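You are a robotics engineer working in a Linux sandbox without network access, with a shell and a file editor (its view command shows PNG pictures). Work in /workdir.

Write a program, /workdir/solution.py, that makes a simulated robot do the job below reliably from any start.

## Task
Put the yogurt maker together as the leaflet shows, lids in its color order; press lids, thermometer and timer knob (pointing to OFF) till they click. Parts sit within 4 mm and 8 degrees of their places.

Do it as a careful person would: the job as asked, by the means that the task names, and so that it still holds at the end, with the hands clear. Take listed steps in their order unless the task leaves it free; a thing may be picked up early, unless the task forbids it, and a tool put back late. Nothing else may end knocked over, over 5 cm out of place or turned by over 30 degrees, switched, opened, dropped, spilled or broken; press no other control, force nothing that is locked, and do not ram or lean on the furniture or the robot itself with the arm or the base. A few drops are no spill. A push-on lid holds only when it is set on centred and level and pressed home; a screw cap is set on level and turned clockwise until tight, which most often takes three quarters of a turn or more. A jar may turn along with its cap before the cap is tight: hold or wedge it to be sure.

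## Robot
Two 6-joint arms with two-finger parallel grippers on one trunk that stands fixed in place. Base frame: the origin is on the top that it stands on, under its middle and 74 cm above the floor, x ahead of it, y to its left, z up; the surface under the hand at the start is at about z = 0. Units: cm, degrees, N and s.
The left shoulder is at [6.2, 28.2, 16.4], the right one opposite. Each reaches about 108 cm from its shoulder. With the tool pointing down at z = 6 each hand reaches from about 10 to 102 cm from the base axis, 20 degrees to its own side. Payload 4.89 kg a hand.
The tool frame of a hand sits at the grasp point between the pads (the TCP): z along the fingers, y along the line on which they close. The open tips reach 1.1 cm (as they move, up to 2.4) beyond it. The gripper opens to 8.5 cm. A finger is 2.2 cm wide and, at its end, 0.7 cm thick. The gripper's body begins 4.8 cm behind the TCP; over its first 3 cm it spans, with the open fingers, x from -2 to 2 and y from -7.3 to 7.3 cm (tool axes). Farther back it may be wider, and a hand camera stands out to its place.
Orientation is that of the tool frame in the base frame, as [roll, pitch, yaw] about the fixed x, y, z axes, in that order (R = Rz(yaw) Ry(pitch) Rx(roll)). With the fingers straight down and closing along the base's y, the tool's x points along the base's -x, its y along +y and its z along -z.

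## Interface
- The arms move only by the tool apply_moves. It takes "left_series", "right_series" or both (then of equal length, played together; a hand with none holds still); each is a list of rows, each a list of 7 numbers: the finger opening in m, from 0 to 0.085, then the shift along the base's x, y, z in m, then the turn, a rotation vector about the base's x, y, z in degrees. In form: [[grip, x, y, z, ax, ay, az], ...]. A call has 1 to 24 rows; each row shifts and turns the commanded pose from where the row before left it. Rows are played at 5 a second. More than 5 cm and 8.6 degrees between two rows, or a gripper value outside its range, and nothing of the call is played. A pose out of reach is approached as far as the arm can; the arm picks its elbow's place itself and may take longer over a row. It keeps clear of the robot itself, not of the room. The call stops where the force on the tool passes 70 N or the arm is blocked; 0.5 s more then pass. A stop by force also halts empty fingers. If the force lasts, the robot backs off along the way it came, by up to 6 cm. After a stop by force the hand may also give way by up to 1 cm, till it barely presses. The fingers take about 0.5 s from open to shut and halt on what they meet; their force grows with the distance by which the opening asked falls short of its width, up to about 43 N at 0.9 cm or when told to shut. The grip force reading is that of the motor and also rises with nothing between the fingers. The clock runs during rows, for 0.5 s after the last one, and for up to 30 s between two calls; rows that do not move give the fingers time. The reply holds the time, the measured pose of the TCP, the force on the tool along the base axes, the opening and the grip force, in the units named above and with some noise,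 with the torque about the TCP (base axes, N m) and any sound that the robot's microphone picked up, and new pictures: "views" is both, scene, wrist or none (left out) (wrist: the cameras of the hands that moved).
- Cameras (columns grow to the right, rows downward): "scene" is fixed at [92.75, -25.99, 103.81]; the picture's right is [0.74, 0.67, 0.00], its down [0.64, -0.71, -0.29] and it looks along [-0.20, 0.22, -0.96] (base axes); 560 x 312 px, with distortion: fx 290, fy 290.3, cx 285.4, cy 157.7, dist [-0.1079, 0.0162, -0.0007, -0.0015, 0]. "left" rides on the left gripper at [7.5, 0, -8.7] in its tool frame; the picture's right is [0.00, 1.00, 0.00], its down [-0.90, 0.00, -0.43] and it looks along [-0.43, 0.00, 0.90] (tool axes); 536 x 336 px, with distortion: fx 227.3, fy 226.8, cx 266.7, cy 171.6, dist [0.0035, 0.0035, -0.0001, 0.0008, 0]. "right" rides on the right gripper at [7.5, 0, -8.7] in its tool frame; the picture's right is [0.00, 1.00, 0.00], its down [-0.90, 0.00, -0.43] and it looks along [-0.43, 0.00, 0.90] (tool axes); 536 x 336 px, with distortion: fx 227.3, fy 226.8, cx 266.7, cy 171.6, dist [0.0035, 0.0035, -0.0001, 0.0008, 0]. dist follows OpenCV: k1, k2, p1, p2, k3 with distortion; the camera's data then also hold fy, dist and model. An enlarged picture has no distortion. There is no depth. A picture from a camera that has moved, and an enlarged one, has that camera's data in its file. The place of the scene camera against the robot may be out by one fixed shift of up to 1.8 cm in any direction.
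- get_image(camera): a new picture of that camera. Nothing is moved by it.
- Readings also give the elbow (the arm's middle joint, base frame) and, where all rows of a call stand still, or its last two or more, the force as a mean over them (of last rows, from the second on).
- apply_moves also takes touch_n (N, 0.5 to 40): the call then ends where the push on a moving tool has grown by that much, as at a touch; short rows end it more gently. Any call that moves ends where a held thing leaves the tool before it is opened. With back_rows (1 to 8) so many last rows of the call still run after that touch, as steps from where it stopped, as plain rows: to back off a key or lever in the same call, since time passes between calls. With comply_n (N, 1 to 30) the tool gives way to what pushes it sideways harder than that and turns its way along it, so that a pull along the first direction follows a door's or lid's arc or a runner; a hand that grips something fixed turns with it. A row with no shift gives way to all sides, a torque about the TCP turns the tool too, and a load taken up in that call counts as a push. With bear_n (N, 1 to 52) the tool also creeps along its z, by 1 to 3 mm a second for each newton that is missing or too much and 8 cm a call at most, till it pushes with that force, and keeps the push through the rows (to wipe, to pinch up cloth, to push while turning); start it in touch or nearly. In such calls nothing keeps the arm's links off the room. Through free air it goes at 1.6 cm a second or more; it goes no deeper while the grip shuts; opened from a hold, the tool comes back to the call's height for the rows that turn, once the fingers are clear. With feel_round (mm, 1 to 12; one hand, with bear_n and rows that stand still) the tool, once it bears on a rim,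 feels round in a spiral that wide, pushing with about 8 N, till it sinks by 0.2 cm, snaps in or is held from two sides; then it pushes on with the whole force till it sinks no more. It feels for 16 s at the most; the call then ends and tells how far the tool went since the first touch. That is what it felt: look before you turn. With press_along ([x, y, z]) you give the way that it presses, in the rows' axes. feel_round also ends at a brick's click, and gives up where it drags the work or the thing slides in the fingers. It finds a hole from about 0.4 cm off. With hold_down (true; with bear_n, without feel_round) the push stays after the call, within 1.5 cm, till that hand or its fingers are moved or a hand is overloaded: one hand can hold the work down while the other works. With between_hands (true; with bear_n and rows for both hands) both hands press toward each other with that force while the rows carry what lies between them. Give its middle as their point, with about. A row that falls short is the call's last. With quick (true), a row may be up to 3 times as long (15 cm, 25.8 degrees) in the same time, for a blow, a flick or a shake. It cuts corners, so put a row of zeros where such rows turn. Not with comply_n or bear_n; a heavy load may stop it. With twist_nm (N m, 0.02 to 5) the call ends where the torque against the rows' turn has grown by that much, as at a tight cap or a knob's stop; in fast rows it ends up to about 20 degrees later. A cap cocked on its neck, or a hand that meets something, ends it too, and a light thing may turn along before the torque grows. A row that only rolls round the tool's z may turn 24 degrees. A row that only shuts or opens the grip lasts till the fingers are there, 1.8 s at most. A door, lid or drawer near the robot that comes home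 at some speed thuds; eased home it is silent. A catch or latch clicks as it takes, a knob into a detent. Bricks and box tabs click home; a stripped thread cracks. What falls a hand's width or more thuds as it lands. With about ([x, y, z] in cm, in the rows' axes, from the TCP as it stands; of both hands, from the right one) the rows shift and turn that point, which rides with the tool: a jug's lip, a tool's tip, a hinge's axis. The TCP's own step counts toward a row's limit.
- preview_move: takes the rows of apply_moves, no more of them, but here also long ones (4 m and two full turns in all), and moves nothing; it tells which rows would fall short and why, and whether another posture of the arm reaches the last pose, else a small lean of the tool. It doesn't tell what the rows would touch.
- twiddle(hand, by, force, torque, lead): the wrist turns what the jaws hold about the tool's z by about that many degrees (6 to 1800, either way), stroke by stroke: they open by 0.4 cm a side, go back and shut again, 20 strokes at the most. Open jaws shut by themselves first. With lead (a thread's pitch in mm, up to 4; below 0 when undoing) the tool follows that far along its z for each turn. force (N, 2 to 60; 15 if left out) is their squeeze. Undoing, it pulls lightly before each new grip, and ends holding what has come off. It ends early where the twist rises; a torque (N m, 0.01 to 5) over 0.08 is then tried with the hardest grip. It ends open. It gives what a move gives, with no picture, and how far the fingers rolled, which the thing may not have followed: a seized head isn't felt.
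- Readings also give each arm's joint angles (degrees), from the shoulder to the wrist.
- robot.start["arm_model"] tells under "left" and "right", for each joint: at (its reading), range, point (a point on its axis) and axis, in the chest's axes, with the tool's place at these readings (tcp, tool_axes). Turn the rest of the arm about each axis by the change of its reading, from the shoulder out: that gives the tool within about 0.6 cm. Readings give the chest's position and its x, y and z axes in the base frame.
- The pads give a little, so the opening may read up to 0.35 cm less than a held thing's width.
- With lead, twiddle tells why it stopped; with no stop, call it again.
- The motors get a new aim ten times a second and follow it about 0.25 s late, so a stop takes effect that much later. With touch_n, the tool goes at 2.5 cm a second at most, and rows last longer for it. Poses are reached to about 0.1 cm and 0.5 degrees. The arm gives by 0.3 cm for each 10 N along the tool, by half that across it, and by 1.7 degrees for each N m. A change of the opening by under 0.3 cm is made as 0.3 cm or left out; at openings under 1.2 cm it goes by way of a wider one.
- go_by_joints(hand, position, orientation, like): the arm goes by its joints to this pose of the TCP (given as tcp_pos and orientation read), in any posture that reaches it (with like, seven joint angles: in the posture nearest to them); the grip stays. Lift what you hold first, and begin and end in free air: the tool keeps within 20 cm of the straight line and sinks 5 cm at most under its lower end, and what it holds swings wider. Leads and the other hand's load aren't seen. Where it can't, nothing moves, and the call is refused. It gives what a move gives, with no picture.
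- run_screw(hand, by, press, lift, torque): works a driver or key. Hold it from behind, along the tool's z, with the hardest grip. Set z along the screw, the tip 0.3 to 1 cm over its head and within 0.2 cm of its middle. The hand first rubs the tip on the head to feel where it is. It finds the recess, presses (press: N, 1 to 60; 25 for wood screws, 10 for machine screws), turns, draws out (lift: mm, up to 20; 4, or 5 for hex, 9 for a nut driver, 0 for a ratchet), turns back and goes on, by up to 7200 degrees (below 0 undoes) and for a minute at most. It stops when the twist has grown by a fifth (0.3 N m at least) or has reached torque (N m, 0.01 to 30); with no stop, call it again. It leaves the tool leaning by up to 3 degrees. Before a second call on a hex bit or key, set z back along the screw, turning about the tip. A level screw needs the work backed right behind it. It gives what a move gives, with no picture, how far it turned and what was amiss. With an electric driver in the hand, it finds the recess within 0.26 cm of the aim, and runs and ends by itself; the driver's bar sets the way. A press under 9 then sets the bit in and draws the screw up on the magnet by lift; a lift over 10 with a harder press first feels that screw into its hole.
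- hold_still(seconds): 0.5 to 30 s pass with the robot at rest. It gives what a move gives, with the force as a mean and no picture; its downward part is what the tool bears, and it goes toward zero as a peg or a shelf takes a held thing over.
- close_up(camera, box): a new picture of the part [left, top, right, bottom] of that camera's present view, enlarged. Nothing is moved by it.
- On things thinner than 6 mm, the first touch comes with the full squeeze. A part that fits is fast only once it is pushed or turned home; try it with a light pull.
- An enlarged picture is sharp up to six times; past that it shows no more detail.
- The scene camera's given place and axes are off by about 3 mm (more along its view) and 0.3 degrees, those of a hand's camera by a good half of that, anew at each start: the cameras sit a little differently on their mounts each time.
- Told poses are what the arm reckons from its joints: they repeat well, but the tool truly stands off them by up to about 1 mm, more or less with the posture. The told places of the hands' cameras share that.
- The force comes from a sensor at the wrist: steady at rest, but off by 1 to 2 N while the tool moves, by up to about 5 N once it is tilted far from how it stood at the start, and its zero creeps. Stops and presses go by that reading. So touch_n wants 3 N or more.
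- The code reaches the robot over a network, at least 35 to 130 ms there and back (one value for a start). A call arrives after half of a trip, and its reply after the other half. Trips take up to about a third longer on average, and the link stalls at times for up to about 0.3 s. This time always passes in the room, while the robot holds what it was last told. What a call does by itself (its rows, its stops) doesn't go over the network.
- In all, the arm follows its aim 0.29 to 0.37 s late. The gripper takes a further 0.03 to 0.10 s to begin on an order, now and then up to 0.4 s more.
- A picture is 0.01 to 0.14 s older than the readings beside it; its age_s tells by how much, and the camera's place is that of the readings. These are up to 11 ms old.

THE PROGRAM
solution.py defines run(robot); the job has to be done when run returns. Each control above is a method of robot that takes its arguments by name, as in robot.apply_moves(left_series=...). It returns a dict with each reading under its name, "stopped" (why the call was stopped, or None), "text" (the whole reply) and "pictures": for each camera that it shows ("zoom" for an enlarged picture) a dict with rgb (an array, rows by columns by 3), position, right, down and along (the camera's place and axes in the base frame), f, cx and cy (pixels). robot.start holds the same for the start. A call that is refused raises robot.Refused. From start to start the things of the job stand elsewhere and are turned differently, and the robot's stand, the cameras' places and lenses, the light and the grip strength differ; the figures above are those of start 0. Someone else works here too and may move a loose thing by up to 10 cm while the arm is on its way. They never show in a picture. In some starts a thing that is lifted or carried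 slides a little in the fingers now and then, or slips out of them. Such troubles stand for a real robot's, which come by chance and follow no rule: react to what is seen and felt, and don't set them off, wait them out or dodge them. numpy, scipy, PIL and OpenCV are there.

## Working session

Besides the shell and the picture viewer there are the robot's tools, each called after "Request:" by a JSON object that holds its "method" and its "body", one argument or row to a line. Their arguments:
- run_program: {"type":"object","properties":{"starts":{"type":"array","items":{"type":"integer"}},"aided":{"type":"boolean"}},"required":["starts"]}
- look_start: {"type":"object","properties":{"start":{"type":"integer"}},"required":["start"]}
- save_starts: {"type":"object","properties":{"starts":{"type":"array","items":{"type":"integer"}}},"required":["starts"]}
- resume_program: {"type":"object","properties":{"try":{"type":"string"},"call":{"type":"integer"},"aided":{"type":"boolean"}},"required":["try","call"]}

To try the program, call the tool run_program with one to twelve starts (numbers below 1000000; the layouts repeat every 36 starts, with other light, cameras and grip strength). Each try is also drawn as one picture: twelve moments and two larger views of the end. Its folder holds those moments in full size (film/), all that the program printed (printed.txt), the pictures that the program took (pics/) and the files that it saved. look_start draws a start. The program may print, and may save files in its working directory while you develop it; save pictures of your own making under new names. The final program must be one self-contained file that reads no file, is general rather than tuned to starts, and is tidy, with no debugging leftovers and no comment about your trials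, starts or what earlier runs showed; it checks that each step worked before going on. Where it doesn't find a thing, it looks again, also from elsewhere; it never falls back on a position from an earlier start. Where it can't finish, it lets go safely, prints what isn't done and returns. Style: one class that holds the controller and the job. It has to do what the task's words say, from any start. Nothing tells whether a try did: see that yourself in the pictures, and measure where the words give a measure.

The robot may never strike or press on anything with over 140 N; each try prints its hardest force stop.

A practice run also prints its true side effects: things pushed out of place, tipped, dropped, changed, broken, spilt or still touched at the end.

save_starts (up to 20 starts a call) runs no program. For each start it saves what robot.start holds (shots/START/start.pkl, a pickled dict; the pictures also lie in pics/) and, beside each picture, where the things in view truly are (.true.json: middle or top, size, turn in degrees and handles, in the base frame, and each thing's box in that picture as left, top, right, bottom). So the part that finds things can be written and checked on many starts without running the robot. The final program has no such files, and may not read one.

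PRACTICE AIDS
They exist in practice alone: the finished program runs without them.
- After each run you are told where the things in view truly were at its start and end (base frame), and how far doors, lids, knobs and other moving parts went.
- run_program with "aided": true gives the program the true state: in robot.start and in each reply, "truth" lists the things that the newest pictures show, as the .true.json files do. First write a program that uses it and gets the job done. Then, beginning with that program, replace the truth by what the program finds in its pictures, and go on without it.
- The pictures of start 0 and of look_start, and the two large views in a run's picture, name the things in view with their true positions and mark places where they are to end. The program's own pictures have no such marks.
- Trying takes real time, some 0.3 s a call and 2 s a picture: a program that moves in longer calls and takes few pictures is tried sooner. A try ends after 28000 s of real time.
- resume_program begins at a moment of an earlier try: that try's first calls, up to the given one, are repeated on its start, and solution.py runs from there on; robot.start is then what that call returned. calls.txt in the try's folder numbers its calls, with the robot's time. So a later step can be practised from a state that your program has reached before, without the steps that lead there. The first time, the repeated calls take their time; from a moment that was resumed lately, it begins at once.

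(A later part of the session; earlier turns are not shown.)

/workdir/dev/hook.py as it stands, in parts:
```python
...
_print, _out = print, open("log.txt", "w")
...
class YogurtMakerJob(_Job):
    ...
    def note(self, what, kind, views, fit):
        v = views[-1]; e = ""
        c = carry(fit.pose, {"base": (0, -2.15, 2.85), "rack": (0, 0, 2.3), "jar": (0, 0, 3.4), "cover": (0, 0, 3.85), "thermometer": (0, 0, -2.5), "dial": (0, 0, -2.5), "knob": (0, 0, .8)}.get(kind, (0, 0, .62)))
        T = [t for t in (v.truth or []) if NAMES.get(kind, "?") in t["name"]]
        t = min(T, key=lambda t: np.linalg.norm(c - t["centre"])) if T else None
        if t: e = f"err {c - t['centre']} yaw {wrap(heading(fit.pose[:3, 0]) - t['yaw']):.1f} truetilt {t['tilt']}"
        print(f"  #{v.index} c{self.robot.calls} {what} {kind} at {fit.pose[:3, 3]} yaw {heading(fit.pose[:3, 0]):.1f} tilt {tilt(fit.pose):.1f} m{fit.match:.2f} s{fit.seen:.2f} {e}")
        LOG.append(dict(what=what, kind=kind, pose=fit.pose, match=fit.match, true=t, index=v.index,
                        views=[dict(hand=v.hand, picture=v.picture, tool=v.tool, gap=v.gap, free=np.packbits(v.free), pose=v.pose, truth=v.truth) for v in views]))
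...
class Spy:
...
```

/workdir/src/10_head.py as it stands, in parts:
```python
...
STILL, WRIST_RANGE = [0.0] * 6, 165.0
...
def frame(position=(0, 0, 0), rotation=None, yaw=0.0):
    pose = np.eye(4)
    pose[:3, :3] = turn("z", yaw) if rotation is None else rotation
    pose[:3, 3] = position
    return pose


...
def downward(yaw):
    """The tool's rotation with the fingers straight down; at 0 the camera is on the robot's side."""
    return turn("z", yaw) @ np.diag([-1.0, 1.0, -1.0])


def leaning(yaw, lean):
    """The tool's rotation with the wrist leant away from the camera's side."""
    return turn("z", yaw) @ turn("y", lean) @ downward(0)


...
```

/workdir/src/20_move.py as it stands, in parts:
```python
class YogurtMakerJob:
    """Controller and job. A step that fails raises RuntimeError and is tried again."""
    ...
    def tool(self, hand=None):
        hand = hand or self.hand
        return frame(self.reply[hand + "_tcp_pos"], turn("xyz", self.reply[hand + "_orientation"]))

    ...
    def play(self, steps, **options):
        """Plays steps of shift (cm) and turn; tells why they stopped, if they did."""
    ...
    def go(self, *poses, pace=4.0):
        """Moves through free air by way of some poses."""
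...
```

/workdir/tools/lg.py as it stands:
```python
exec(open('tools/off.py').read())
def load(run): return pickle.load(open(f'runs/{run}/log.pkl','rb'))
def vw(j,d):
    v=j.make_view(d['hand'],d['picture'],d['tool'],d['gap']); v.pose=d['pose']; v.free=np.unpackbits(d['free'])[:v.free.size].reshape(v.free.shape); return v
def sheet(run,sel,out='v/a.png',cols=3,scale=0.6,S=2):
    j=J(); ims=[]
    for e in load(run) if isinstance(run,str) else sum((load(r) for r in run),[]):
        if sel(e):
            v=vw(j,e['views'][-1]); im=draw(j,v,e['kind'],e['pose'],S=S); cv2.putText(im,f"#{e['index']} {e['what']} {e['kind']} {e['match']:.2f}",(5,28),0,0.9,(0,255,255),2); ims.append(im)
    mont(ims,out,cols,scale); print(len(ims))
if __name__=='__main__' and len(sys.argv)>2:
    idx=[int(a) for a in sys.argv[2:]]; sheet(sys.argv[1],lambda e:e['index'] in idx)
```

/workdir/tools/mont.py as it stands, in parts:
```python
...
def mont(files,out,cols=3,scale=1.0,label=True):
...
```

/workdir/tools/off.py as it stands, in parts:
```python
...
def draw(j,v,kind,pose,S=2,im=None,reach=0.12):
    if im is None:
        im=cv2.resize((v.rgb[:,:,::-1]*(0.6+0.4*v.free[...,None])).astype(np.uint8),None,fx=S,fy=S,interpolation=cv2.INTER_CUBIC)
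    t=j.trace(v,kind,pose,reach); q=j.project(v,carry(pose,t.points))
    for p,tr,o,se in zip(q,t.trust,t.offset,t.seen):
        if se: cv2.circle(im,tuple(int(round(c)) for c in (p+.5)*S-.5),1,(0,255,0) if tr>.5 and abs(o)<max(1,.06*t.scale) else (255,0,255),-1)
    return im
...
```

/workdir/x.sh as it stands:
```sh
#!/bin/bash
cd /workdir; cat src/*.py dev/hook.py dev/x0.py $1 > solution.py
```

View /workdir/runs/027_start20/film.png

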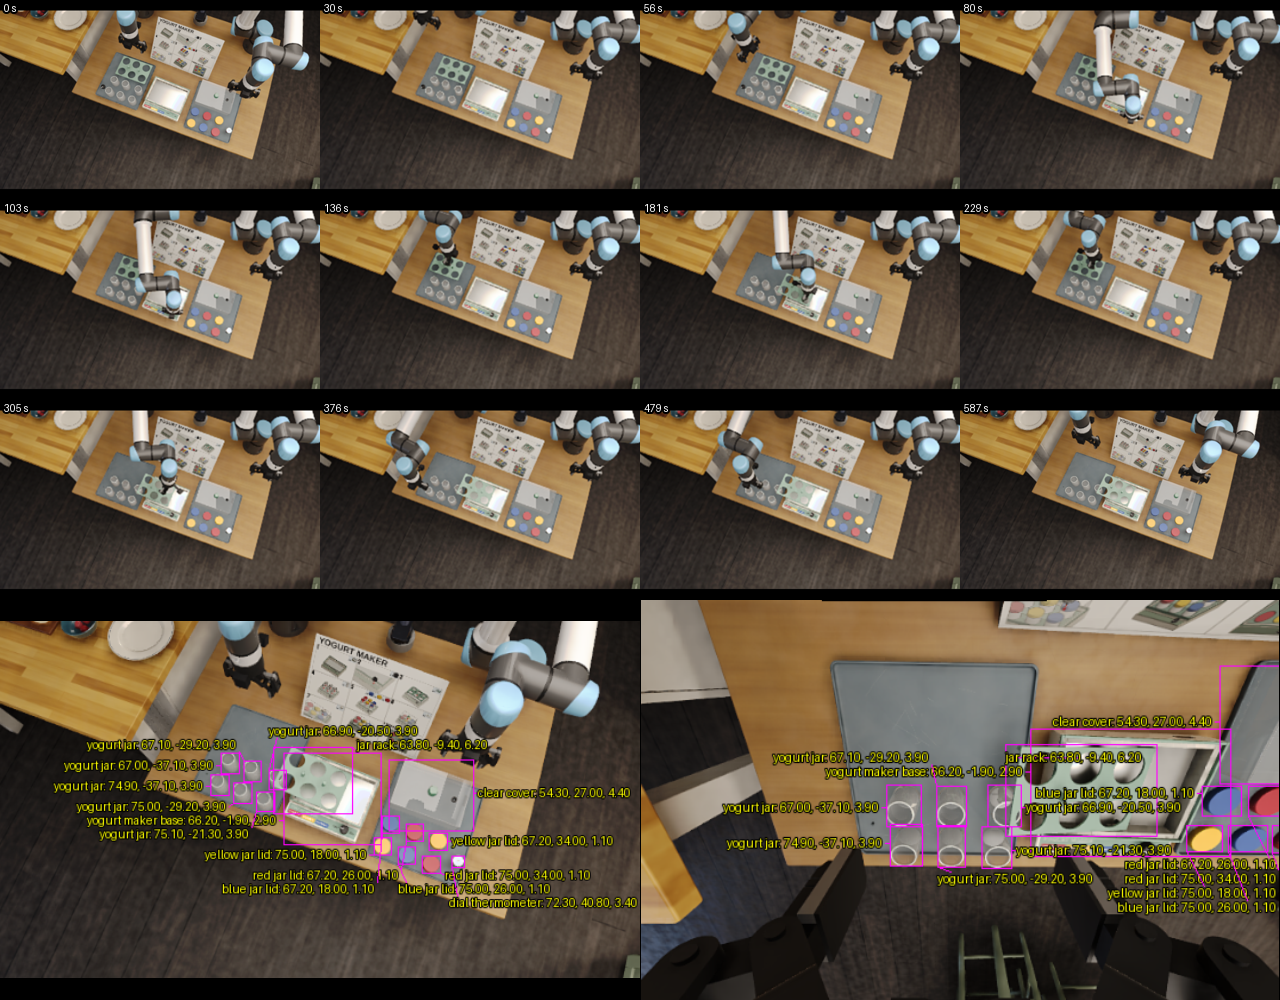

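```bash
cd /workdir && awk '/STAGED drop of jar c148/{f=1} f' runs/027_start22/log.txt | grep -v "search-sight\|search-check\|check_base\|check_load\|find_seat\|  load\|  gap" | awk '{ if ($3=="sight") { if ($1!=p) {if (l) print l; l=""; b=-1}; m=$0; sub(/.* m/,"",m); m=substr(m,1,4)+0; if (m>b) {b=m; l=$0}; p=$1 } else if ($3=="search-survey" || $3=="survey") { m=$0; sub(/.* m/,"",m); m=substr(m,1,4)+0; if (m>0.45 && m<0.8) {if (l) print l; l=""; print} } else { if (l) print l; l=""; p=""; print } }' | cut -c1-140 | sed 's/jar at //; s/truetilt/tt/' | head -130
```

```text
STAGED drop of jar c148
Trying again: the jar slipped out of the fingers
  #43 c153 sight [ 54.55 -20.64  11.02] yaw 0.0 tilt 0.0 m0.33 s1.00 err [ 8.25 -2.04  8.82] yaw -96.0 tt 0
  #46 c159 sight [ 55.87 -21.68   2.56] yaw -3.3 tilt 88.5 m0.49 s1.00 err [ 1.37  6.34 -1.75] yaw -100.3 tt 17
NOT SIGHTED jar c159
  #48 c165 search-survey [ 58.81 -39.24   0.5 ] yaw 0.0 tilt 0.0 m0.55 s0.00 err [ 0.01 -0.04  0.  ] yaw -91.0 tt 0
  #49 c167 sight [ 54.85 -20.64  11.02] yaw 0.0 tilt 0.0 m0.38 s1.00 err [ 8.55 -2.04  8.82] yaw -96.0 tt 0
  #52 c173 sight [ 55.72 -21.68   2.39] yaw -3.5 tilt 85.0 m0.50 s1.00 err [ 1.21  6.33 -1.71] yaw -100.5 tt 17
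NOT SIGHTED jar c173
  #48 c173 search-survey [ 58.81 -39.24   0.5 ] yaw 0.0 tilt 0.0 m0.55 s0.00 err [ 0.01 -0.04  0.  ] yaw -91.0 tt 0
  #48 c173 survey [ 58.76 -39.18   0.5 ] yaw 0.0 tilt 0.0 m0.77 s0.76 err [-0.04  0.02 -0.  ] yaw -91.0 tt 0
  #48 c173 survey [ 59.84 -56.17   1.67] yaw 93.1 tilt 81.4 m0.46 s0.52 err [ 0.63 -5.72 -1.72] yaw 2.1 tt 0
  #53 c175 sight [ 58.76 -39.24   0.5 ] yaw 0.0 tilt 0.0 m0.88 s1.00 err [-0.04 -0.04  0.  ] yaw -91.0 tt 0
  #56 c181 sight [ 55.98 -52.23   2.73] yaw 3.1 tilt 88.2 m0.40 s1.00 err [ 0.48 -5.09 -1.07] yaw -87.9 tt 0
NOT SIGHTED jar c181
  #57 c183 sight [ 57.97 -29.15   0.5 ] yaw 0.0 tilt 0.0 m0.35 s1.00 err [ 0.07 -1.05 -0.5 ] yaw -97.0 tt 17
  #60 c189 sight [ 57.86 -29.12   0.69] yaw 0.0 tilt 0.0 m0.35 s1.00 err [-0.04 -1.02 -0.31] yaw -97.0 tt 17
NOT SIGHTED jar c189
  #63 c196 sight [ 29.81 -24.29   2.9 ] yaw -152.1 tilt 90.0 m0.37 s0.47 err [-19.5   -7.28  -2.7 ] yaw 111.9 tt 0
NOT SIGHTED jar c196
  #65 c200 sight [ 50.88 -39.31   0.5 ] yaw 0.0 tilt 0.0 m0.89 s1.00 err [-0.02 -0.01  0.  ] yaw -91.0 tt 0
TAKE jar c200 t=378.6 yaw -40 lean 0 room 1.32
  #66 c203 take [ 50.88 -39.28   0.5 ] yaw 0.0 tilt 0.0 m0.91 s1.00 err [-0.02  0.02  0.  ] yaw -91.0 tt 0
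  #67 c207 take [ 50.84 -39.34   0.5 ] yaw 0.0 tilt 0.0 m0.85 s0.78 err [-0.06 -0.04  0.  ] yaw -91.0 tt 0
  c220 sink left 0.07 F [-0.6, -0.1, 0.9] T [0.01, -0.1, 0.01]
  #71 c223 put [ 53.9  -18.99   2.23] yaw 88.7 tilt 0.0 m0.81 s1.00 err [-0.1   0.01  0.03] yaw -2.3 tt 0
DONE jar c223 t=410.5 in base [-7.14 -3.75  2.23]
  #72 c225 sight [ 58.79 -39.24   0.5 ] yaw 0.0 tilt 0.0 m0.89 s1.00 err [-0.01 -0.04  0.  ] yaw -91.0 tt 0
TAKE jar c225 t=413.4 yaw -40 lean 0 room 1.28
  #73 c228 take [ 58.18 -39.53   0.5 ] yaw 0.0 tilt 0.0 m0.09 s1.00 err [ 3.88 -6.13  0.  ] yaw -87.0 tt 0
Trying again: the jar is not where it was
  #74 c232 sight [ 55.67 -37.43   0.5 ] yaw 0.0 tilt 0.0 m0.08 s0.94 err [ 1.37 -4.03  0.  ] yaw -87.0 tt 0
NOT SIGHTED jar c232
  #76 c237 search-survey [ 58.05 -29.03   0.5 ] yaw 0.0 tilt 0.0 m0.50 s0.00 err [ 0.15 -0.93 -0.5 ] yaw -97.0 tt 17
  #76 c237 search-survey [ 58.05 -29.03   0.5 ] yaw 0.0 tilt 0.0 m0.50 s0.00 err [ 0.15 -0.93 -0.5 ] yaw -97.0 tt 17
  #76 c237 survey [ 58.05 -29.01   0.17] yaw 0.0 tilt 0.0 m0.49 s0.59 err [ 0.15 -0.91 -0.83] yaw -97.0 tt 17
  #77 c239 sight [ 58.06 -28.86   0.5 ] yaw 0.0 tilt 0.0 m0.34 s1.00 err [ 0.16 -0.76 -0.5 ] yaw -97.0 tt 17
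  #80 c245 sight [ 57.87 -29.16   0.78] yaw 0.0 tilt 0.0 m0.36 s1.00 err [-0.03 -1.06 -0.22] yaw -97.0 tt 17
NOT SIGHTED jar c245
  #83 c252 sight [ 69.83 -51.9    2.44] yaw 0.4 tilt 92.4 m0.24 s0.88 err [ 7.53 -4.8  -1.6 ] yaw -89.6 tt 0
NOT SIGHTED jar c252
  #86 c259 sight [ 62.68 -28.83   2.08] yaw 20.7 tilt 93.2 m0.25 s0.87 err [ 1.37 -1.5  -2.51] yaw -76.3 tt 17
NOT SIGHTED jar c259
  #89 c266 sight [ 35.4  -28.42   2.9 ] yaw -147.7 tilt 90.0 m0.20 s0.56 err [-13.78 -11.63  -2.7 ] yaw 116.3 tt 0
NOT SIGHTED jar c266
  #91 c270 sight [ 54.35 -33.41   0.5 ] yaw 0.0 tilt 0.0 m0.89 s1.00 err [-0.05 -0.01  0.  ] yaw -87.0 tt 0
TAKE jar c270 t=519.1 yaw 0 lean 0 room 4.13
  #92 c273 take [ 54.35 -33.44   0.5 ] yaw 0.0 tilt 0.0 m0.89 s1.00 err [-0.05 -0.04  0.  ] yaw -87.0 tt 0
  #93 c281 take [ 54.36 -33.44   0.5 ] yaw 0.0 tilt 0.0 m0.84 s0.80 err [-0.04 -0.04  0.  ] yaw -87.0 tt 0
HEARD c283 537.9 ['heard: thud']
STAGED drop of jar c283
Trying again: the jar slipped out of the fingers
  #95 c290 sight [ 50.79 -20.82  10.99] yaw 0.0 tilt 0.0 m0.43 s1.00 err [-3.21 -1.82  8.79] yaw -91.0 tt 0
  #98 c296 sight [ 51.76 -20.2    3.06] yaw 3.7 tilt 87.3 m0.50 s1.00 err [ 1.15 -1.24 -2.38] yaw -87.3 tt 0
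TAKE jar c296 t=560.5 yaw 3 lean 0 room -1.97
  #99 c299 take [ 52.5  -19.39   2.9 ] yaw -1.5 tilt 90.0 m0.35 s0.97 err [ 2.   -0.28 -2.7 ] yaw -93.5 tt 0
Trying again: the jar is not where it was
  #101 c305 sight [ 51.05 -47.23   0.5 ] yaw 0.0 tilt 0.0 m0.82 s1.00 err [-0.05 -0.03  0.  ] yaw -90.0 tt 0
TAKE jar c305 t=578.5 yaw 0 lean 0 room 3.63
  #102 c308 take [ 51.02 -47.21   0.5 ] yaw 0.0 tilt 0.0 m0.90 s1.00 err [-0.08 -0.01  0.  ] yaw -90.0 tt 0
  #103 c312 take [ 51.04 -47.24   0.5 ] yaw 0.0 tilt 0.0 m0.82 s0.80 err [-0.06 -0.04  0.  ] yaw -90.0 tt 0
  c322 sink left 0.05 F [0.0, 0.5, 0.0] T [-0.04, -0.02, 0.02]
  #107 c325 put [ 46.42 -11.6    2.21] yaw 88.7 tilt 0.0 m0.76 s1.00 err [-0.08 -0.1   0.01] yaw -1.3 tt 0
DONE jar c325 t=607.8 in base [0.09 3.89 2.21]
  #108 c327 sight [ 58.95 -47.15   0.5 ] yaw 0.0 tilt 0.0 m0.88 s1.00 err [-0.05 -0.05  0.  ] yaw -90.0 tt 0
TAKE jar c327 t=611.6 yaw 0 lean 0 room 9.00
  #109 c330 take [ 58.94 -47.17   0.5 ] yaw 0.0 tilt 0.0 m0.89 s1.00 err [-0.06 -0.07  0.  ] yaw -90.0 tt 0
  #110 c338 take [ 58.9  -47.23   0.5 ] yaw 0.0 tilt 0.0 m0.88 s0.80 err [-0.1  -0.03  0.  ] yaw -90.0 tt 0
HEARD c340 631.4 ['heard: thud']
STAGED drop of jar c340
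Trying again: the jar slipped out of the fingers
  #111 c345 sight [ 55.99 -33.19  11.  ] yaw 0.0 tilt 0.0 m0.19 s1.00 err [ 2.19 -2.19 10.5 ] yaw -86.0 tt 0
NOT SIGHTED jar c345
  #113 c350 search-survey [ 58.06 -29.14   0.5 ] yaw 0.0 tilt 0.0 m0.65 s0.00 err [-0.04 -0.94 -0.5 ] yaw -97.0 tt 16
  #115 c354 sight [ 58.14 -29.     0.5 ] yaw 0.0 tilt 0.0 m0.34 s1.00 err [ 0.04 -0.8  -0.5 ] yaw -97.0 tt 16
  #118 c360 sight [ 58.07 -29.14   0.72] yaw 0.0 tilt 0.0 m0.39 s1.00 err [-0.03 -0.94 -0.28] yaw -97.0 tt 16
NOT SIGHTED jar c360
  #120 c366 survey [ 57.89 -29.06   1.01] yaw 0.0 tilt 0.0 m0.52 s0.43 err [-0.21 -0.86  0.01] yaw -97.0 tt 16
  #121 c368 sight [ 58.27 -28.91   0.5 ] yaw 0.0 tilt 0.0 m0.39 s1.00 err [ 0.17 -0.71 -0.5 ] yaw -97.0 tt 16
  #124 c374 sight [ 58.07 -28.96   0.9 ] yaw 0.0 tilt 0.0 m0.41 s1.00 err [-0.03 -0.76 -0.1 ] yaw -97.0 tt 16
NOT SIGHTED jar c374
  #127 c381 sight [ 66.33 -43.98   2.85] yaw 79.2 tilt 97.0 m0.22 s0.63 err [ 6.93 -0.13 -1.46] yaw -11.8 tt 0
NOT SIGHTED jar c381
  #130 c388 sight [ 56.11 -54.13   1.81] yaw -1.0 tilt 85.3 m0.36 s1.00 err [ 0.5 -7.  -1.8] yaw -92.0 tt 0
NOT SIGHTED jar c388
  #133 c395 sight [ 64.37 -54.44   2.9 ] yaw 127.4 tilt 90.0 m0.29 s1.00 err [ 3.3  -4.53 -1.  ] yaw 36.4 tt 0
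NOT SIGHTED jar c395
  #135 c399 sight [ 53.98 -31.09   0.5 ] yaw 0.0 tilt 0.0 m0.91 s1.00 err [-0.02 -0.09  0.  ] yaw -86.0 tt 0
TAKE jar c399 t=773.8 yaw 0 lean 0 room 2.76
  #136 c402 take [ 53.96 -31.08   0.5 ] yaw 0.0 tilt 0.0 m0.89 s1.00 err [-0.04 -0.08  0.  ] yaw -86.0 tt 0
  #137 c406 take [ 53.97 -31.13   0.5 ] yaw 0.0 tilt 0.0 m0.82 s0.81 err [-0.03 -0.03  0.  ] yaw -85.0 tt 0
STOP c408 787.5 stopped in row 5 (right hand): the held thing left the tool; the commanded pose is now the measured one
Trying again: the jar slipped out of the fingers
  #139 c414 sight [ 53.53 -29.08  11.11] yaw 0.0 tilt 0.0 m0.29 s1.00 err [-0.47  2.52 10.61] yaw -81.0 tt 0
NOT SIGHTED jar c414
  #141 c419 search-survey [ 58.33 -29.16   0.5 ] yaw 0.0 tilt 0.0 m0.53 s0.00 err [ 0.03 -0.96 -0.5 ] yaw -97.0 tt 16
  #141 c419 search-survey [ 58.33 -29.16   0.5 ] yaw 0.0 tilt 0.0 m0.53 s0.00 err [ 0.03 -0.96 -0.5 ] yaw -97.0 tt 16
  #141 c419 survey [ 58.44 -29.1    0.16] yaw 0.0 tilt 0.0 m0.52 s0.55 err [ 0.14 -0.9  -0.84] yaw -97.0 tt 16
  #141 c419 survey [ 69.27 -55.8    2.45] yaw -74.8 tilt 85.3 m0.49 s0.43 err [ 10.21 -11.99  -1.17] yaw -165.8 tt 0
  #142 c421 sight [ 58.42 -28.99   0.5 ] yaw 0.0 tilt 0.0 m0.41 s1.00 err [ 0.12 -0.79 -0.5 ] yaw -97.0 tt 16
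  #145 c427 sight [ 58.25 -29.24   0.73] yaw 0.0 tilt 0.0 m0.39 s1.00 err [-0.05 -1.04 -0.27] yaw -97.0 tt 16
NOT SIGHTED jar c427
  #148 c434 sight [ 66.28 -53.35   2.59] yaw -81.4 tilt 99.8 m0.24 s0.67 err [ 6.78 -2.72 -1.89] yaw -172.4 tt 0
NOT SIGHTED jar c434
  #151 c441 sight [ 63.24 -31.52   2.9 ] yaw 179.4 tilt 90.0 m0.26 s1.00 err [ 1.44 -3.18 -1.5 ] yaw 82.4 tt 16
NOT SIGHTED jar c441
  #154 c448 sight [ 37.55 -29.55   1.51] yaw 179.6 tilt 81.8 m0.28 s0.69 err [-12.12 -11.01  -3.6 ] yaw 83.6 tt 0
NOT SIGHTED jar c448
  #156 c452 sight [ 54.14 -31.7    0.5 ] yaw 0.0 tilt 0.0 m0.91 s1.00 err [-0.06 -0.    0.  ] yaw -81.0 tt 0
TAKE jar c452 t=894.3 yaw 0 lean 0 room 3.01
  #157 c455 take [ 54.15 -31.71   0.5 ] yaw 0.0 tilt 0.0 m0.91 s1.00 err [-0.05 -0.01  0.  ] yaw -81.0 tt 0
  #158 c458 take [ 54.12 -31.81   0.5 ] yaw 0.0 tilt 0.0 m0.85 s0.77 err [-0.08 -0.01  0.  ] yaw -80.0 tt 0
  c471 sink left 0.06 F [-0.3, 1.3, 0.6] T [-0.19, -0.04, 0.0]
  #162 c474 put [ 54.18 -11.89   2.22] yaw 88.5 tilt 0.0 m0.82 s1.00 err [-0.02 -0.09  0.02] yaw 8.5 tt 0
DONE jar c474 t=925.9 in base [-0.05 -3.89  2.22]
  #163 c476 sight [ 59.11 -47.31   0.5 ] yaw 0.0 tilt 0.0 m0.87 s1.00 err [ 0.01 -0.01  0.  ] yaw -90.0 tt 0
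TAKE jar c476 t=930.4 yaw 0 lean 0 room 9.00
  #164 c479 take [ 59.1  -47.33   0.5 ] yaw 0.0 tilt 0.0 m0.91 s1.00 err [-0.   -0.03  0.  ] yaw -90.0 tt 0
  #165 c483 take [ 59.12 -47.4    0.5 ] yaw 0.0 tilt 0.0 m0.86 s0.81 err [ 0.02 -0.1   0.  ] yaw -90.0 tt 0
HEARD c485 944.7 ['heard: thud']
STAGED drop of jar c485
Trying again: the jar slipped out of the fingers
  #166 c490 sight [ 59.81 -42.55  11.05] yaw 0.0 tilt 0.0 m0.13 s1.00 err [ 1.11  8.35 11.55] yaw 175.0 tt 90
NOT SIGHTED jar c490
  #168 c495 search-survey [ 58.54 -29.13   0.5 ] yaw 0.0 tilt 0.0 m0.63 s0.00 err [ 0.04 -0.83 -0.5 ] yaw -97.0 tt 15
  #168 c495 search-survey [ 58.67 -47.51   2.9 ] yaw -90.0 tilt 90.0 m0.49 s0.00 err [-0.03 -0.01  0.  ] yaw 85.0 tt 90
  #168 c495 survey [ 58.6  -47.58   2.79] yaw -89.2 tilt 87.2 m0.72 s1.00 err [-0.07 -0.08  0.05] yaw 85.8 tt 90
  #168 c495 survey [ 58.48 -61.02   3.3 ] yaw -94.8 tilt 90.2 m0.49 s0.82 err [-0.16 -6.72  0.39] yaw 80.2 tt 90
  #171 c502 sight [ 58.7  -47.46   2.9 ] yaw -90.7 tilt 90.0 m0.71 s1.00 err [-0.04  0.04  0.  ] yaw 84.3 tt 90
  #173 c506 sight [ 58.6  -29.05   0.5 ] yaw 0.0 tilt 0.0 m0.38 s1.00 err [ 0.1  -0.75 -0.5 ] yaw -97.0 tt 15
```

```bash
cd /workdir && awk '/#173 c506/{f=1} f' runs/027_start22/log.txt | grep -v "search-\|check_base\|check_load\|find_seat\|  load\| survey" | grep -v " m0.[0-3]" | cut -c1-150 | sed 's/jar at //; s/truetilt/tt/' | head -40;  python3 - <<'E'
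import sys,collections; sys.argv=['x']
exec(open('tools/lg.py').read())
j=J(); E=load('027_start22'); ims=[]
for k in (57,98):
    e=[e for e in E if e['index']==k and e['what']=='sight'][-1]; ims.append(draw(j,vw(j,e['views'][0]),'jar',e['pose']))
ims.append(cv2.imread(sorted(glob.glob('runs/027_start22/film/*'))[-2]))
mont(ims,'v/a.png',3,0.55)
E
```

```text
NOT SIGHTED jar c512
  #181 c525 sight [ 58.72 -47.46   2.9 ] yaw -90.7 tilt 90.0 m0.70 s1.00 err [-0.02  0.04  0.  ] yaw 84.3 tt 90
  #181 c525 sight [ 58.72 -47.46   2.9 ] yaw -90.7 tilt 90.0 m0.70 s1.00 err [-0.02  0.04  0.  ] yaw 84.3 tt 90
  #181 c525 sight [ 58.73 -47.46   2.9 ] yaw -90.7 tilt 90.0 m0.66 s1.00 err [-0.01  0.04  0.  ] yaw 84.3 tt 90
  #181 c525 sight [ 58.72 -47.46   2.95] yaw -90.3 tilt 89.7 m0.71 s1.00 err [-0.03  0.04  0.06] yaw 84.7 tt 90
NOT SIGHTED jar c532
  #187 c539 sight [ 41.1  -21.34   2.24] yaw 0.3 tilt 86.0 m0.42 s0.34 err [-1.81 -2.75 -3.13] yaw -95.7 tt 0
NOT SIGHTED jar c539
  #188 c541 sight [ 58.61 -29.03   0.5 ] yaw 0.0 tilt 0.0 m0.40 s1.00 err [ 0.11 -0.73 -0.5 ] yaw -97.0 tt 15
NOT SIGHTED jar c547
  #195 c555 sight [ 58.69 -47.47   2.9 ] yaw -90.7 tilt 90.0 m0.71 s1.00 err [-0.06  0.03  0.  ] yaw 86.3 tt 90
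  #195 c555 sight [ 58.69 -47.47   2.9 ] yaw -90.7 tilt 90.0 m0.71 s1.00 err [-0.06  0.03  0.  ] yaw 86.3 tt 90
  #195 c555 sight [ 58.67 -47.46   2.92] yaw -90.2 tilt 89.7 m0.72 s1.00 err [-0.07  0.04  0.04] yaw 86.8 tt 90
TAKE jar c555 t=1119.8 yaw -91 lean 0 room 9.00
  #196 c559 take [ 58.75 -47.55   2.9 ] yaw -90.9 tilt 90.0 m0.80 s0.82 err [-0.   -0.05  0.  ] yaw 88.1 tt 90
  #197 c566 take [ 58.76 -47.54   2.9 ] yaw -90.1 tilt 90.0 m0.81 s0.69 err [-0.04 -0.04  0.  ] yaw -90.1 tt 90
  gap 4.8 held [ 3.76 -0.02  1.42]
  c570 sink left 0.01 F [-0.2, 0.9, 0.7] T [-0.13, -0.02, 0.02]
  #200 c578 sight [ 49.86 -36.83   2.9 ] yaw -0.3 tilt 90.0 m0.69 s1.00 err [-0.04 -0.05  0.  ] yaw -89.3 tt 90
  #200 c578 sight [ 49.84 -36.82   2.88] yaw -0.6 tilt 89.3 m0.70 s1.00 err [-0.06 -0.05  0.02] yaw -89.6 tt 90
TAKE jar c578 t=1171.3 yaw -0 lean 45 room 5.69
STOP c579 1177.0 stopped in row 17 (right hand): the arm was blocked; the commanded pose is now the measured one
Trying again: the arm was stopped: stopped in row 17 (right hand): the arm was blocked; the commanded pose is now the measured one
  #204 c589 sight [ 50.   -36.85   2.9 ] yaw -0.6 tilt 90.0 m0.71 s1.00 err [-0.1  -0.08  0.  ] yaw -89.6 tt 90
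  #204 c589 sight [ 50.05 -37.68   2.9 ] yaw 4.7 tilt 90.0 m0.40 s1.00 err [-0.06 -0.61  0.  ] yaw -84.3 tt 90
  #204 c589 sight [ 50.   -36.83   2.9 ] yaw -0.8 tilt 90.0 m0.71 s1.00 err [-0.1  -0.08  0.  ] yaw -89.8 tt 90
  #204 c589 sight [ 49.99 -36.85   2.89] yaw -0.3 tilt 89.7 m0.70 s1.00 err [-0.11 -0.08  0.01] yaw -89.3 tt 90
TAKE jar c589 t=1196.7 yaw -1 lean 45 room 5.77
STOP c590 1202.5 stopped in row 19 (right hand): the arm was blocked; the commanded pose is now the measured one
Trying again: the arm was stopped: stopped in row 19 (right hand): the arm was blocked; the commanded pose is now the measured one
  #208 c600 sight [ 50.23 -36.87   2.9 ] yaw -0.9 tilt 90.0 m0.71 s1.00 err [-0.07 -0.03  0.  ] yaw -89.9 tt 90
  #208 c600 sight [ 50.23 -36.87   2.89] yaw -1.1 tilt 89.3 m0.71 s1.00 err [-0.07 -0.03  0.03] yaw -90.1 tt 90
TAKE jar c600 t=1222.2 yaw -1 lean 45 room 5.86
STOP c601 1227.8 stopped in row 17 (right hand): the arm was blocked; the commanded pose is now the measured one
Trying again: the arm was stopped: stopped in row 17 (right hand): the arm was blocked; the commanded pose is now the measured one
  #212 c611 sight [ 50.29 -36.88   2.9 ] yaw -0.8 tilt 90.0 m0.71 s1.00 err [-0.02 -0.02  0.  ] yaw -89.8 tt 90
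  #212 c611 sight [ 50.28 -36.88   2.9 ] yaw -0.7 tilt 90.0 m0.72 s1.00 err [-0.02 -0.02  0.  ] yaw -89.7 tt 90
  #212 c611 sight [ 50.23 -37.17   2.9 ] yaw -2.1 tilt 90.0 m0.40 s1.00 err [-0.07 -0.39  0.  ] yaw -91.1 tt 90
  #212 c611 sight [ 50.29 -36.87   2.83] yaw -0.8 tilt 88.9 m0.77 s1.00 err [-0.02 -0.02  0.  ] yaw -89.8 tt 90
TAKE jar c611 t=1248.0 yaw -1 lean 45 room 5.87
```

View /workdir/v/a.png

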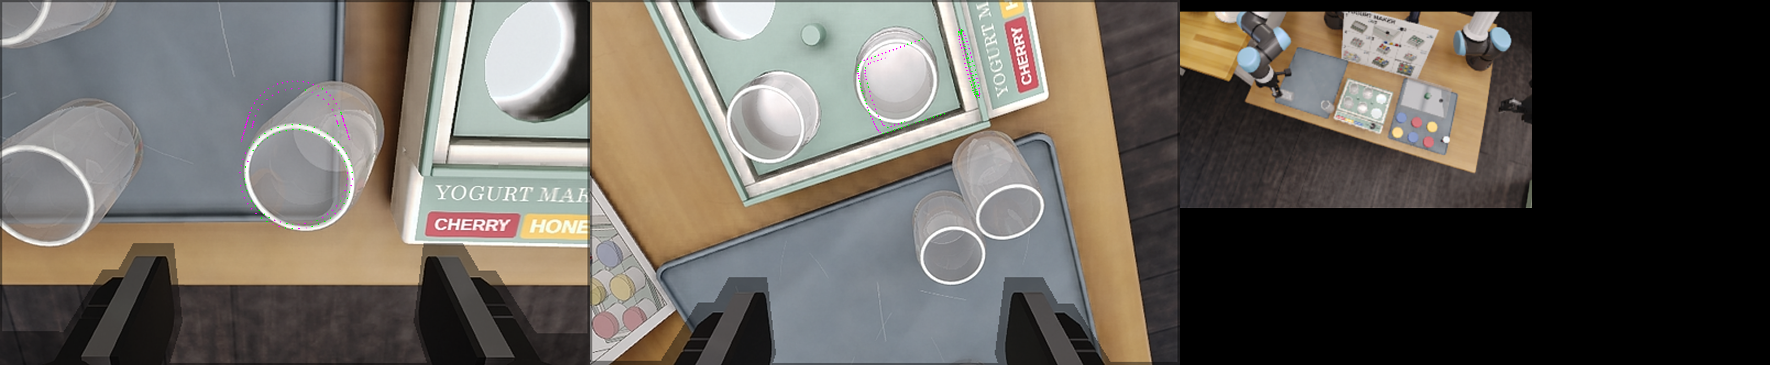

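```bash
cd /workdir && cat > dev/x6.py <<'E'
def run(robot):
    j = YogurtMakerJob(Spy(robot)); j.hand = "right"
    def show(tag):
        r = j.reply; _print(tag, r["right_tcp_pos"], r["right_orientation"], r["right_joint angles"], r["stopped"], [l[:200] for l in r["text"].split("\n") if not l.startswith(("left", "right", "chest", "time_s", "stopped"))])
    for x, y in ((57.5, -36.9), (65, -30)):
        j.go(frame((x - 4, y, 17), downward(110))); 
        goal = frame((x, y, 13), leaning(0, 45))
        steps = j.steps(j.tool(), goal, 4.0)
        rows = [[0.064, *(float(v) / 100 for v in s[:3]), *map(float, s[3:])] for s in steps]
        _print(robot.preview_move(right_series=rows)["text"][:500])
        j.play(steps + [STILL]); show("lean")
        j.play(j.steps(j.tool(), goal, 2.0) + [STILL]); show("again")
        j.play(j.steps(j.tool(), frame((x, y, 25), downward(0)), 4.0)); 
        for lean in (15, 30, 38, 45):
            j.play(j.steps(j.tool(), frame((x, y, 13), leaning(0, lean)), 4.0) + [STILL]); show(lean)
        j.play(j.steps(j.tool(), frame((x, y, 25), downward(0)), 4.0)); 
E
./x.sh dev/x6.py
```

```text
(no output)
```

Request:
{"method": "run_program", "body": {
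  "starts": [22],
  "aided": true
}}

```text
start 22: the program ran to its end; ended at 35 s after 20 calls; force stops 0; side effects: none; picture: runs/028_start22/film.png
truly, at the start (base frame, cm): yogurt maker base middle [52.5, -11.8, 2.9], turned 89.0 degrees; jar rack middle [38.3, -39.5, 2.8], turned 91.0 degrees; yogurt jar middle [58.8, -47.1, 3.9], turned 91.0 degrees; yogurt jar middle [50.9, -47.2, 3.9], turned 91.0 degrees; yogurt jar middle [58.7, -39.2, 3.9], turned 91.0 degrees; yogurt jar middle [50.8, -39.3, 3.9], turned 91.0 degrees; yogurt jar middle [58.6, -31.3, 3.9], turned 91.0 degrees; yogurt jar middle [50.7, -31.4, 3.9], turned 91.0 degrees; clear cover middle [39.3, 17.0, 4.4], turned 90.0 degrees; red jar lid middle [52.2, 16.0, 1.1], turned 90.0 degrees; red jar lid middle [60.0, 24.0, 1.1], turned 90.0 degrees; yellow jar lid middle [60.0, 8.0, 1.1], turned 90.0 degrees; yellow jar lid middle [52.2, 24.0, 1.1], turned 90.0 degrees; blue jar lid middle [60.0, 16.0, 1.1], turned 90.0 degrees; blue jar lid middle [52.2, 8.0, 1.1], turned 90.0 degrees; dial thermometer middle [57.3, 30.8, 3.4], turned 90.0 degrees
truly, at the end (base frame, cm): yogurt maker base middle [52.5, -11.8, 2.9], turned 89.0 degrees; jar rack middle [42.1, -39.4, 2.8], turned 87.0 degrees; yogurt jar middle [62.0, -48.4, 3.9], turned 87.0 degrees; yogurt jar middle [54.2, -47.9, 3.9], turned 87.0 degrees; yogurt jar middle [62.5, -40.5, 3.9], turned 87.0 degrees; yogurt jar middle [54.6, -40.0, 3.9], turned 87.0 degrees; yogurt jar middle [62.8, -32.6, 3.9], turned 87.0 degrees; yogurt jar middle [55.0, -32.1, 3.9], turned 87.0 degrees; clear cover middle [39.5, 17.0, 4.4], turned 90.0 degrees; red jar lid middle [52.4, 16.1, 1.1], turned 90.0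 degrees; red jar lid middle [60.1, 24.1, 1.1], turned 90.0 degrees; yellow jar lid middle [60.2, 8.1, 1.1], turned 90.0 degrees; yellow jar lid middle [52.3, 24.1, 1.1], turned 90.0 degrees; blue jar lid middle [60.2, 16.1, 1.1], turned 90.0 degrees; blue jar lid middle [52.4, 8.1, 1.1], turned 90.0 degrees; dial thermometer middle [57.4, 30.9, 3.4], turned 90.0 degrees
7] None ['the right upper arm leant on something, up to 9 N', 'hardest press of base, trunk or arm so far: 32 N', 'stops so far: 1']
every row is in reach
STOP c11 24.9 stopped in row 15 (right hand): the arm was blocked (upper arm on something outside); the commanded pose is now the measured one
lean [64.25, -29.95, 14.04] [-179.4, -36.9, -161.8] [2.7, 39.0, 0.0, 66.2, 69.4, 99.8, -12.6] stopped in row 15 (right hand): the arm was blocked (upper arm on something outside); the commanded pose is now the measured one ['the right upper arm leant on something, up to 99 N', 'hardest press of base, trunk or arm so far: 97 N', 'stops so far: 2']
STOP c12 25.9 stopped in row 3 (right hand): the arm was blocked (upper arm on something outside); the commanded pose is now the measured one
again [64.4, -29.81, 14.13] [-179.4, -38.2, -165.5] [2.2, 40.3, 0.0, 63.9, 66.8, 98.2, -9.8] stopped in row 3 (right hand): the arm was blocked (upper arm on something outside); the commanded pose is now the measured one ['the right upper arm leant on something, up to 79 N', 'hardest press of base, trunk or arm so far: 97 N', 'stops so far: 3']
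15 [65.03, -30.02, 12.91] [179.8, -15.2, -180.0] [-1.3, 27.1, 0.0, 86.0, 97.9, 90.1, -1.3] None ['hardest press of base, trunk or arm so far: 97 N', 'stops so far: 3']
30 [64.95, -30.02, 13.21] [-179.8, -29.8, -179.7] [-1.0, 35.5, 0.0, 72.0, 77.8, 90.8, -1.2] None ['the right upper arm leant on something, up to 32 N', 'hardest press of base, trunk or arm so far: 97 N', 'stops so far: 3']
STOP c16 32.0 stopped in row 3 (right hand): the arm was blocked (upper arm on something outside); the commanded pose is now the measured one
38 [64.95, -29.98, 13.2] [-179.9, -35.1, 180.0] [-1.1, 39.0, 0.0, 66.8, 70.7, 90.7, -0.9] stopped in row 3 (right hand): the arm was blocked (upper arm on something outside); the commanded pose is now the measured one ['the right upper arm leant on something, up to 79 N', 'hardest press of base, trunk or arm so far: 97 N', 'stops so far: 4']
STOP c17 33.0 stopped in row 3 (right hand): the arm was blocked (upper arm on something outside); the commanded pose is now the measured one
45 [64.98, -29.89, 13.59] [179.9, -37.2, -179.7] [-1.0, 40.3, 0.0, 64.4, 67.5, 90.6, -1.1] stopped in row 3 (right hand): the arm was blocked (upper arm on something outside); the commanded pose is now the measured one ['the right upper arm leant on something, up to 79 N', 'hardest press of base, trunk or arm so far: 97 N', 'stops so far: 5']
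```

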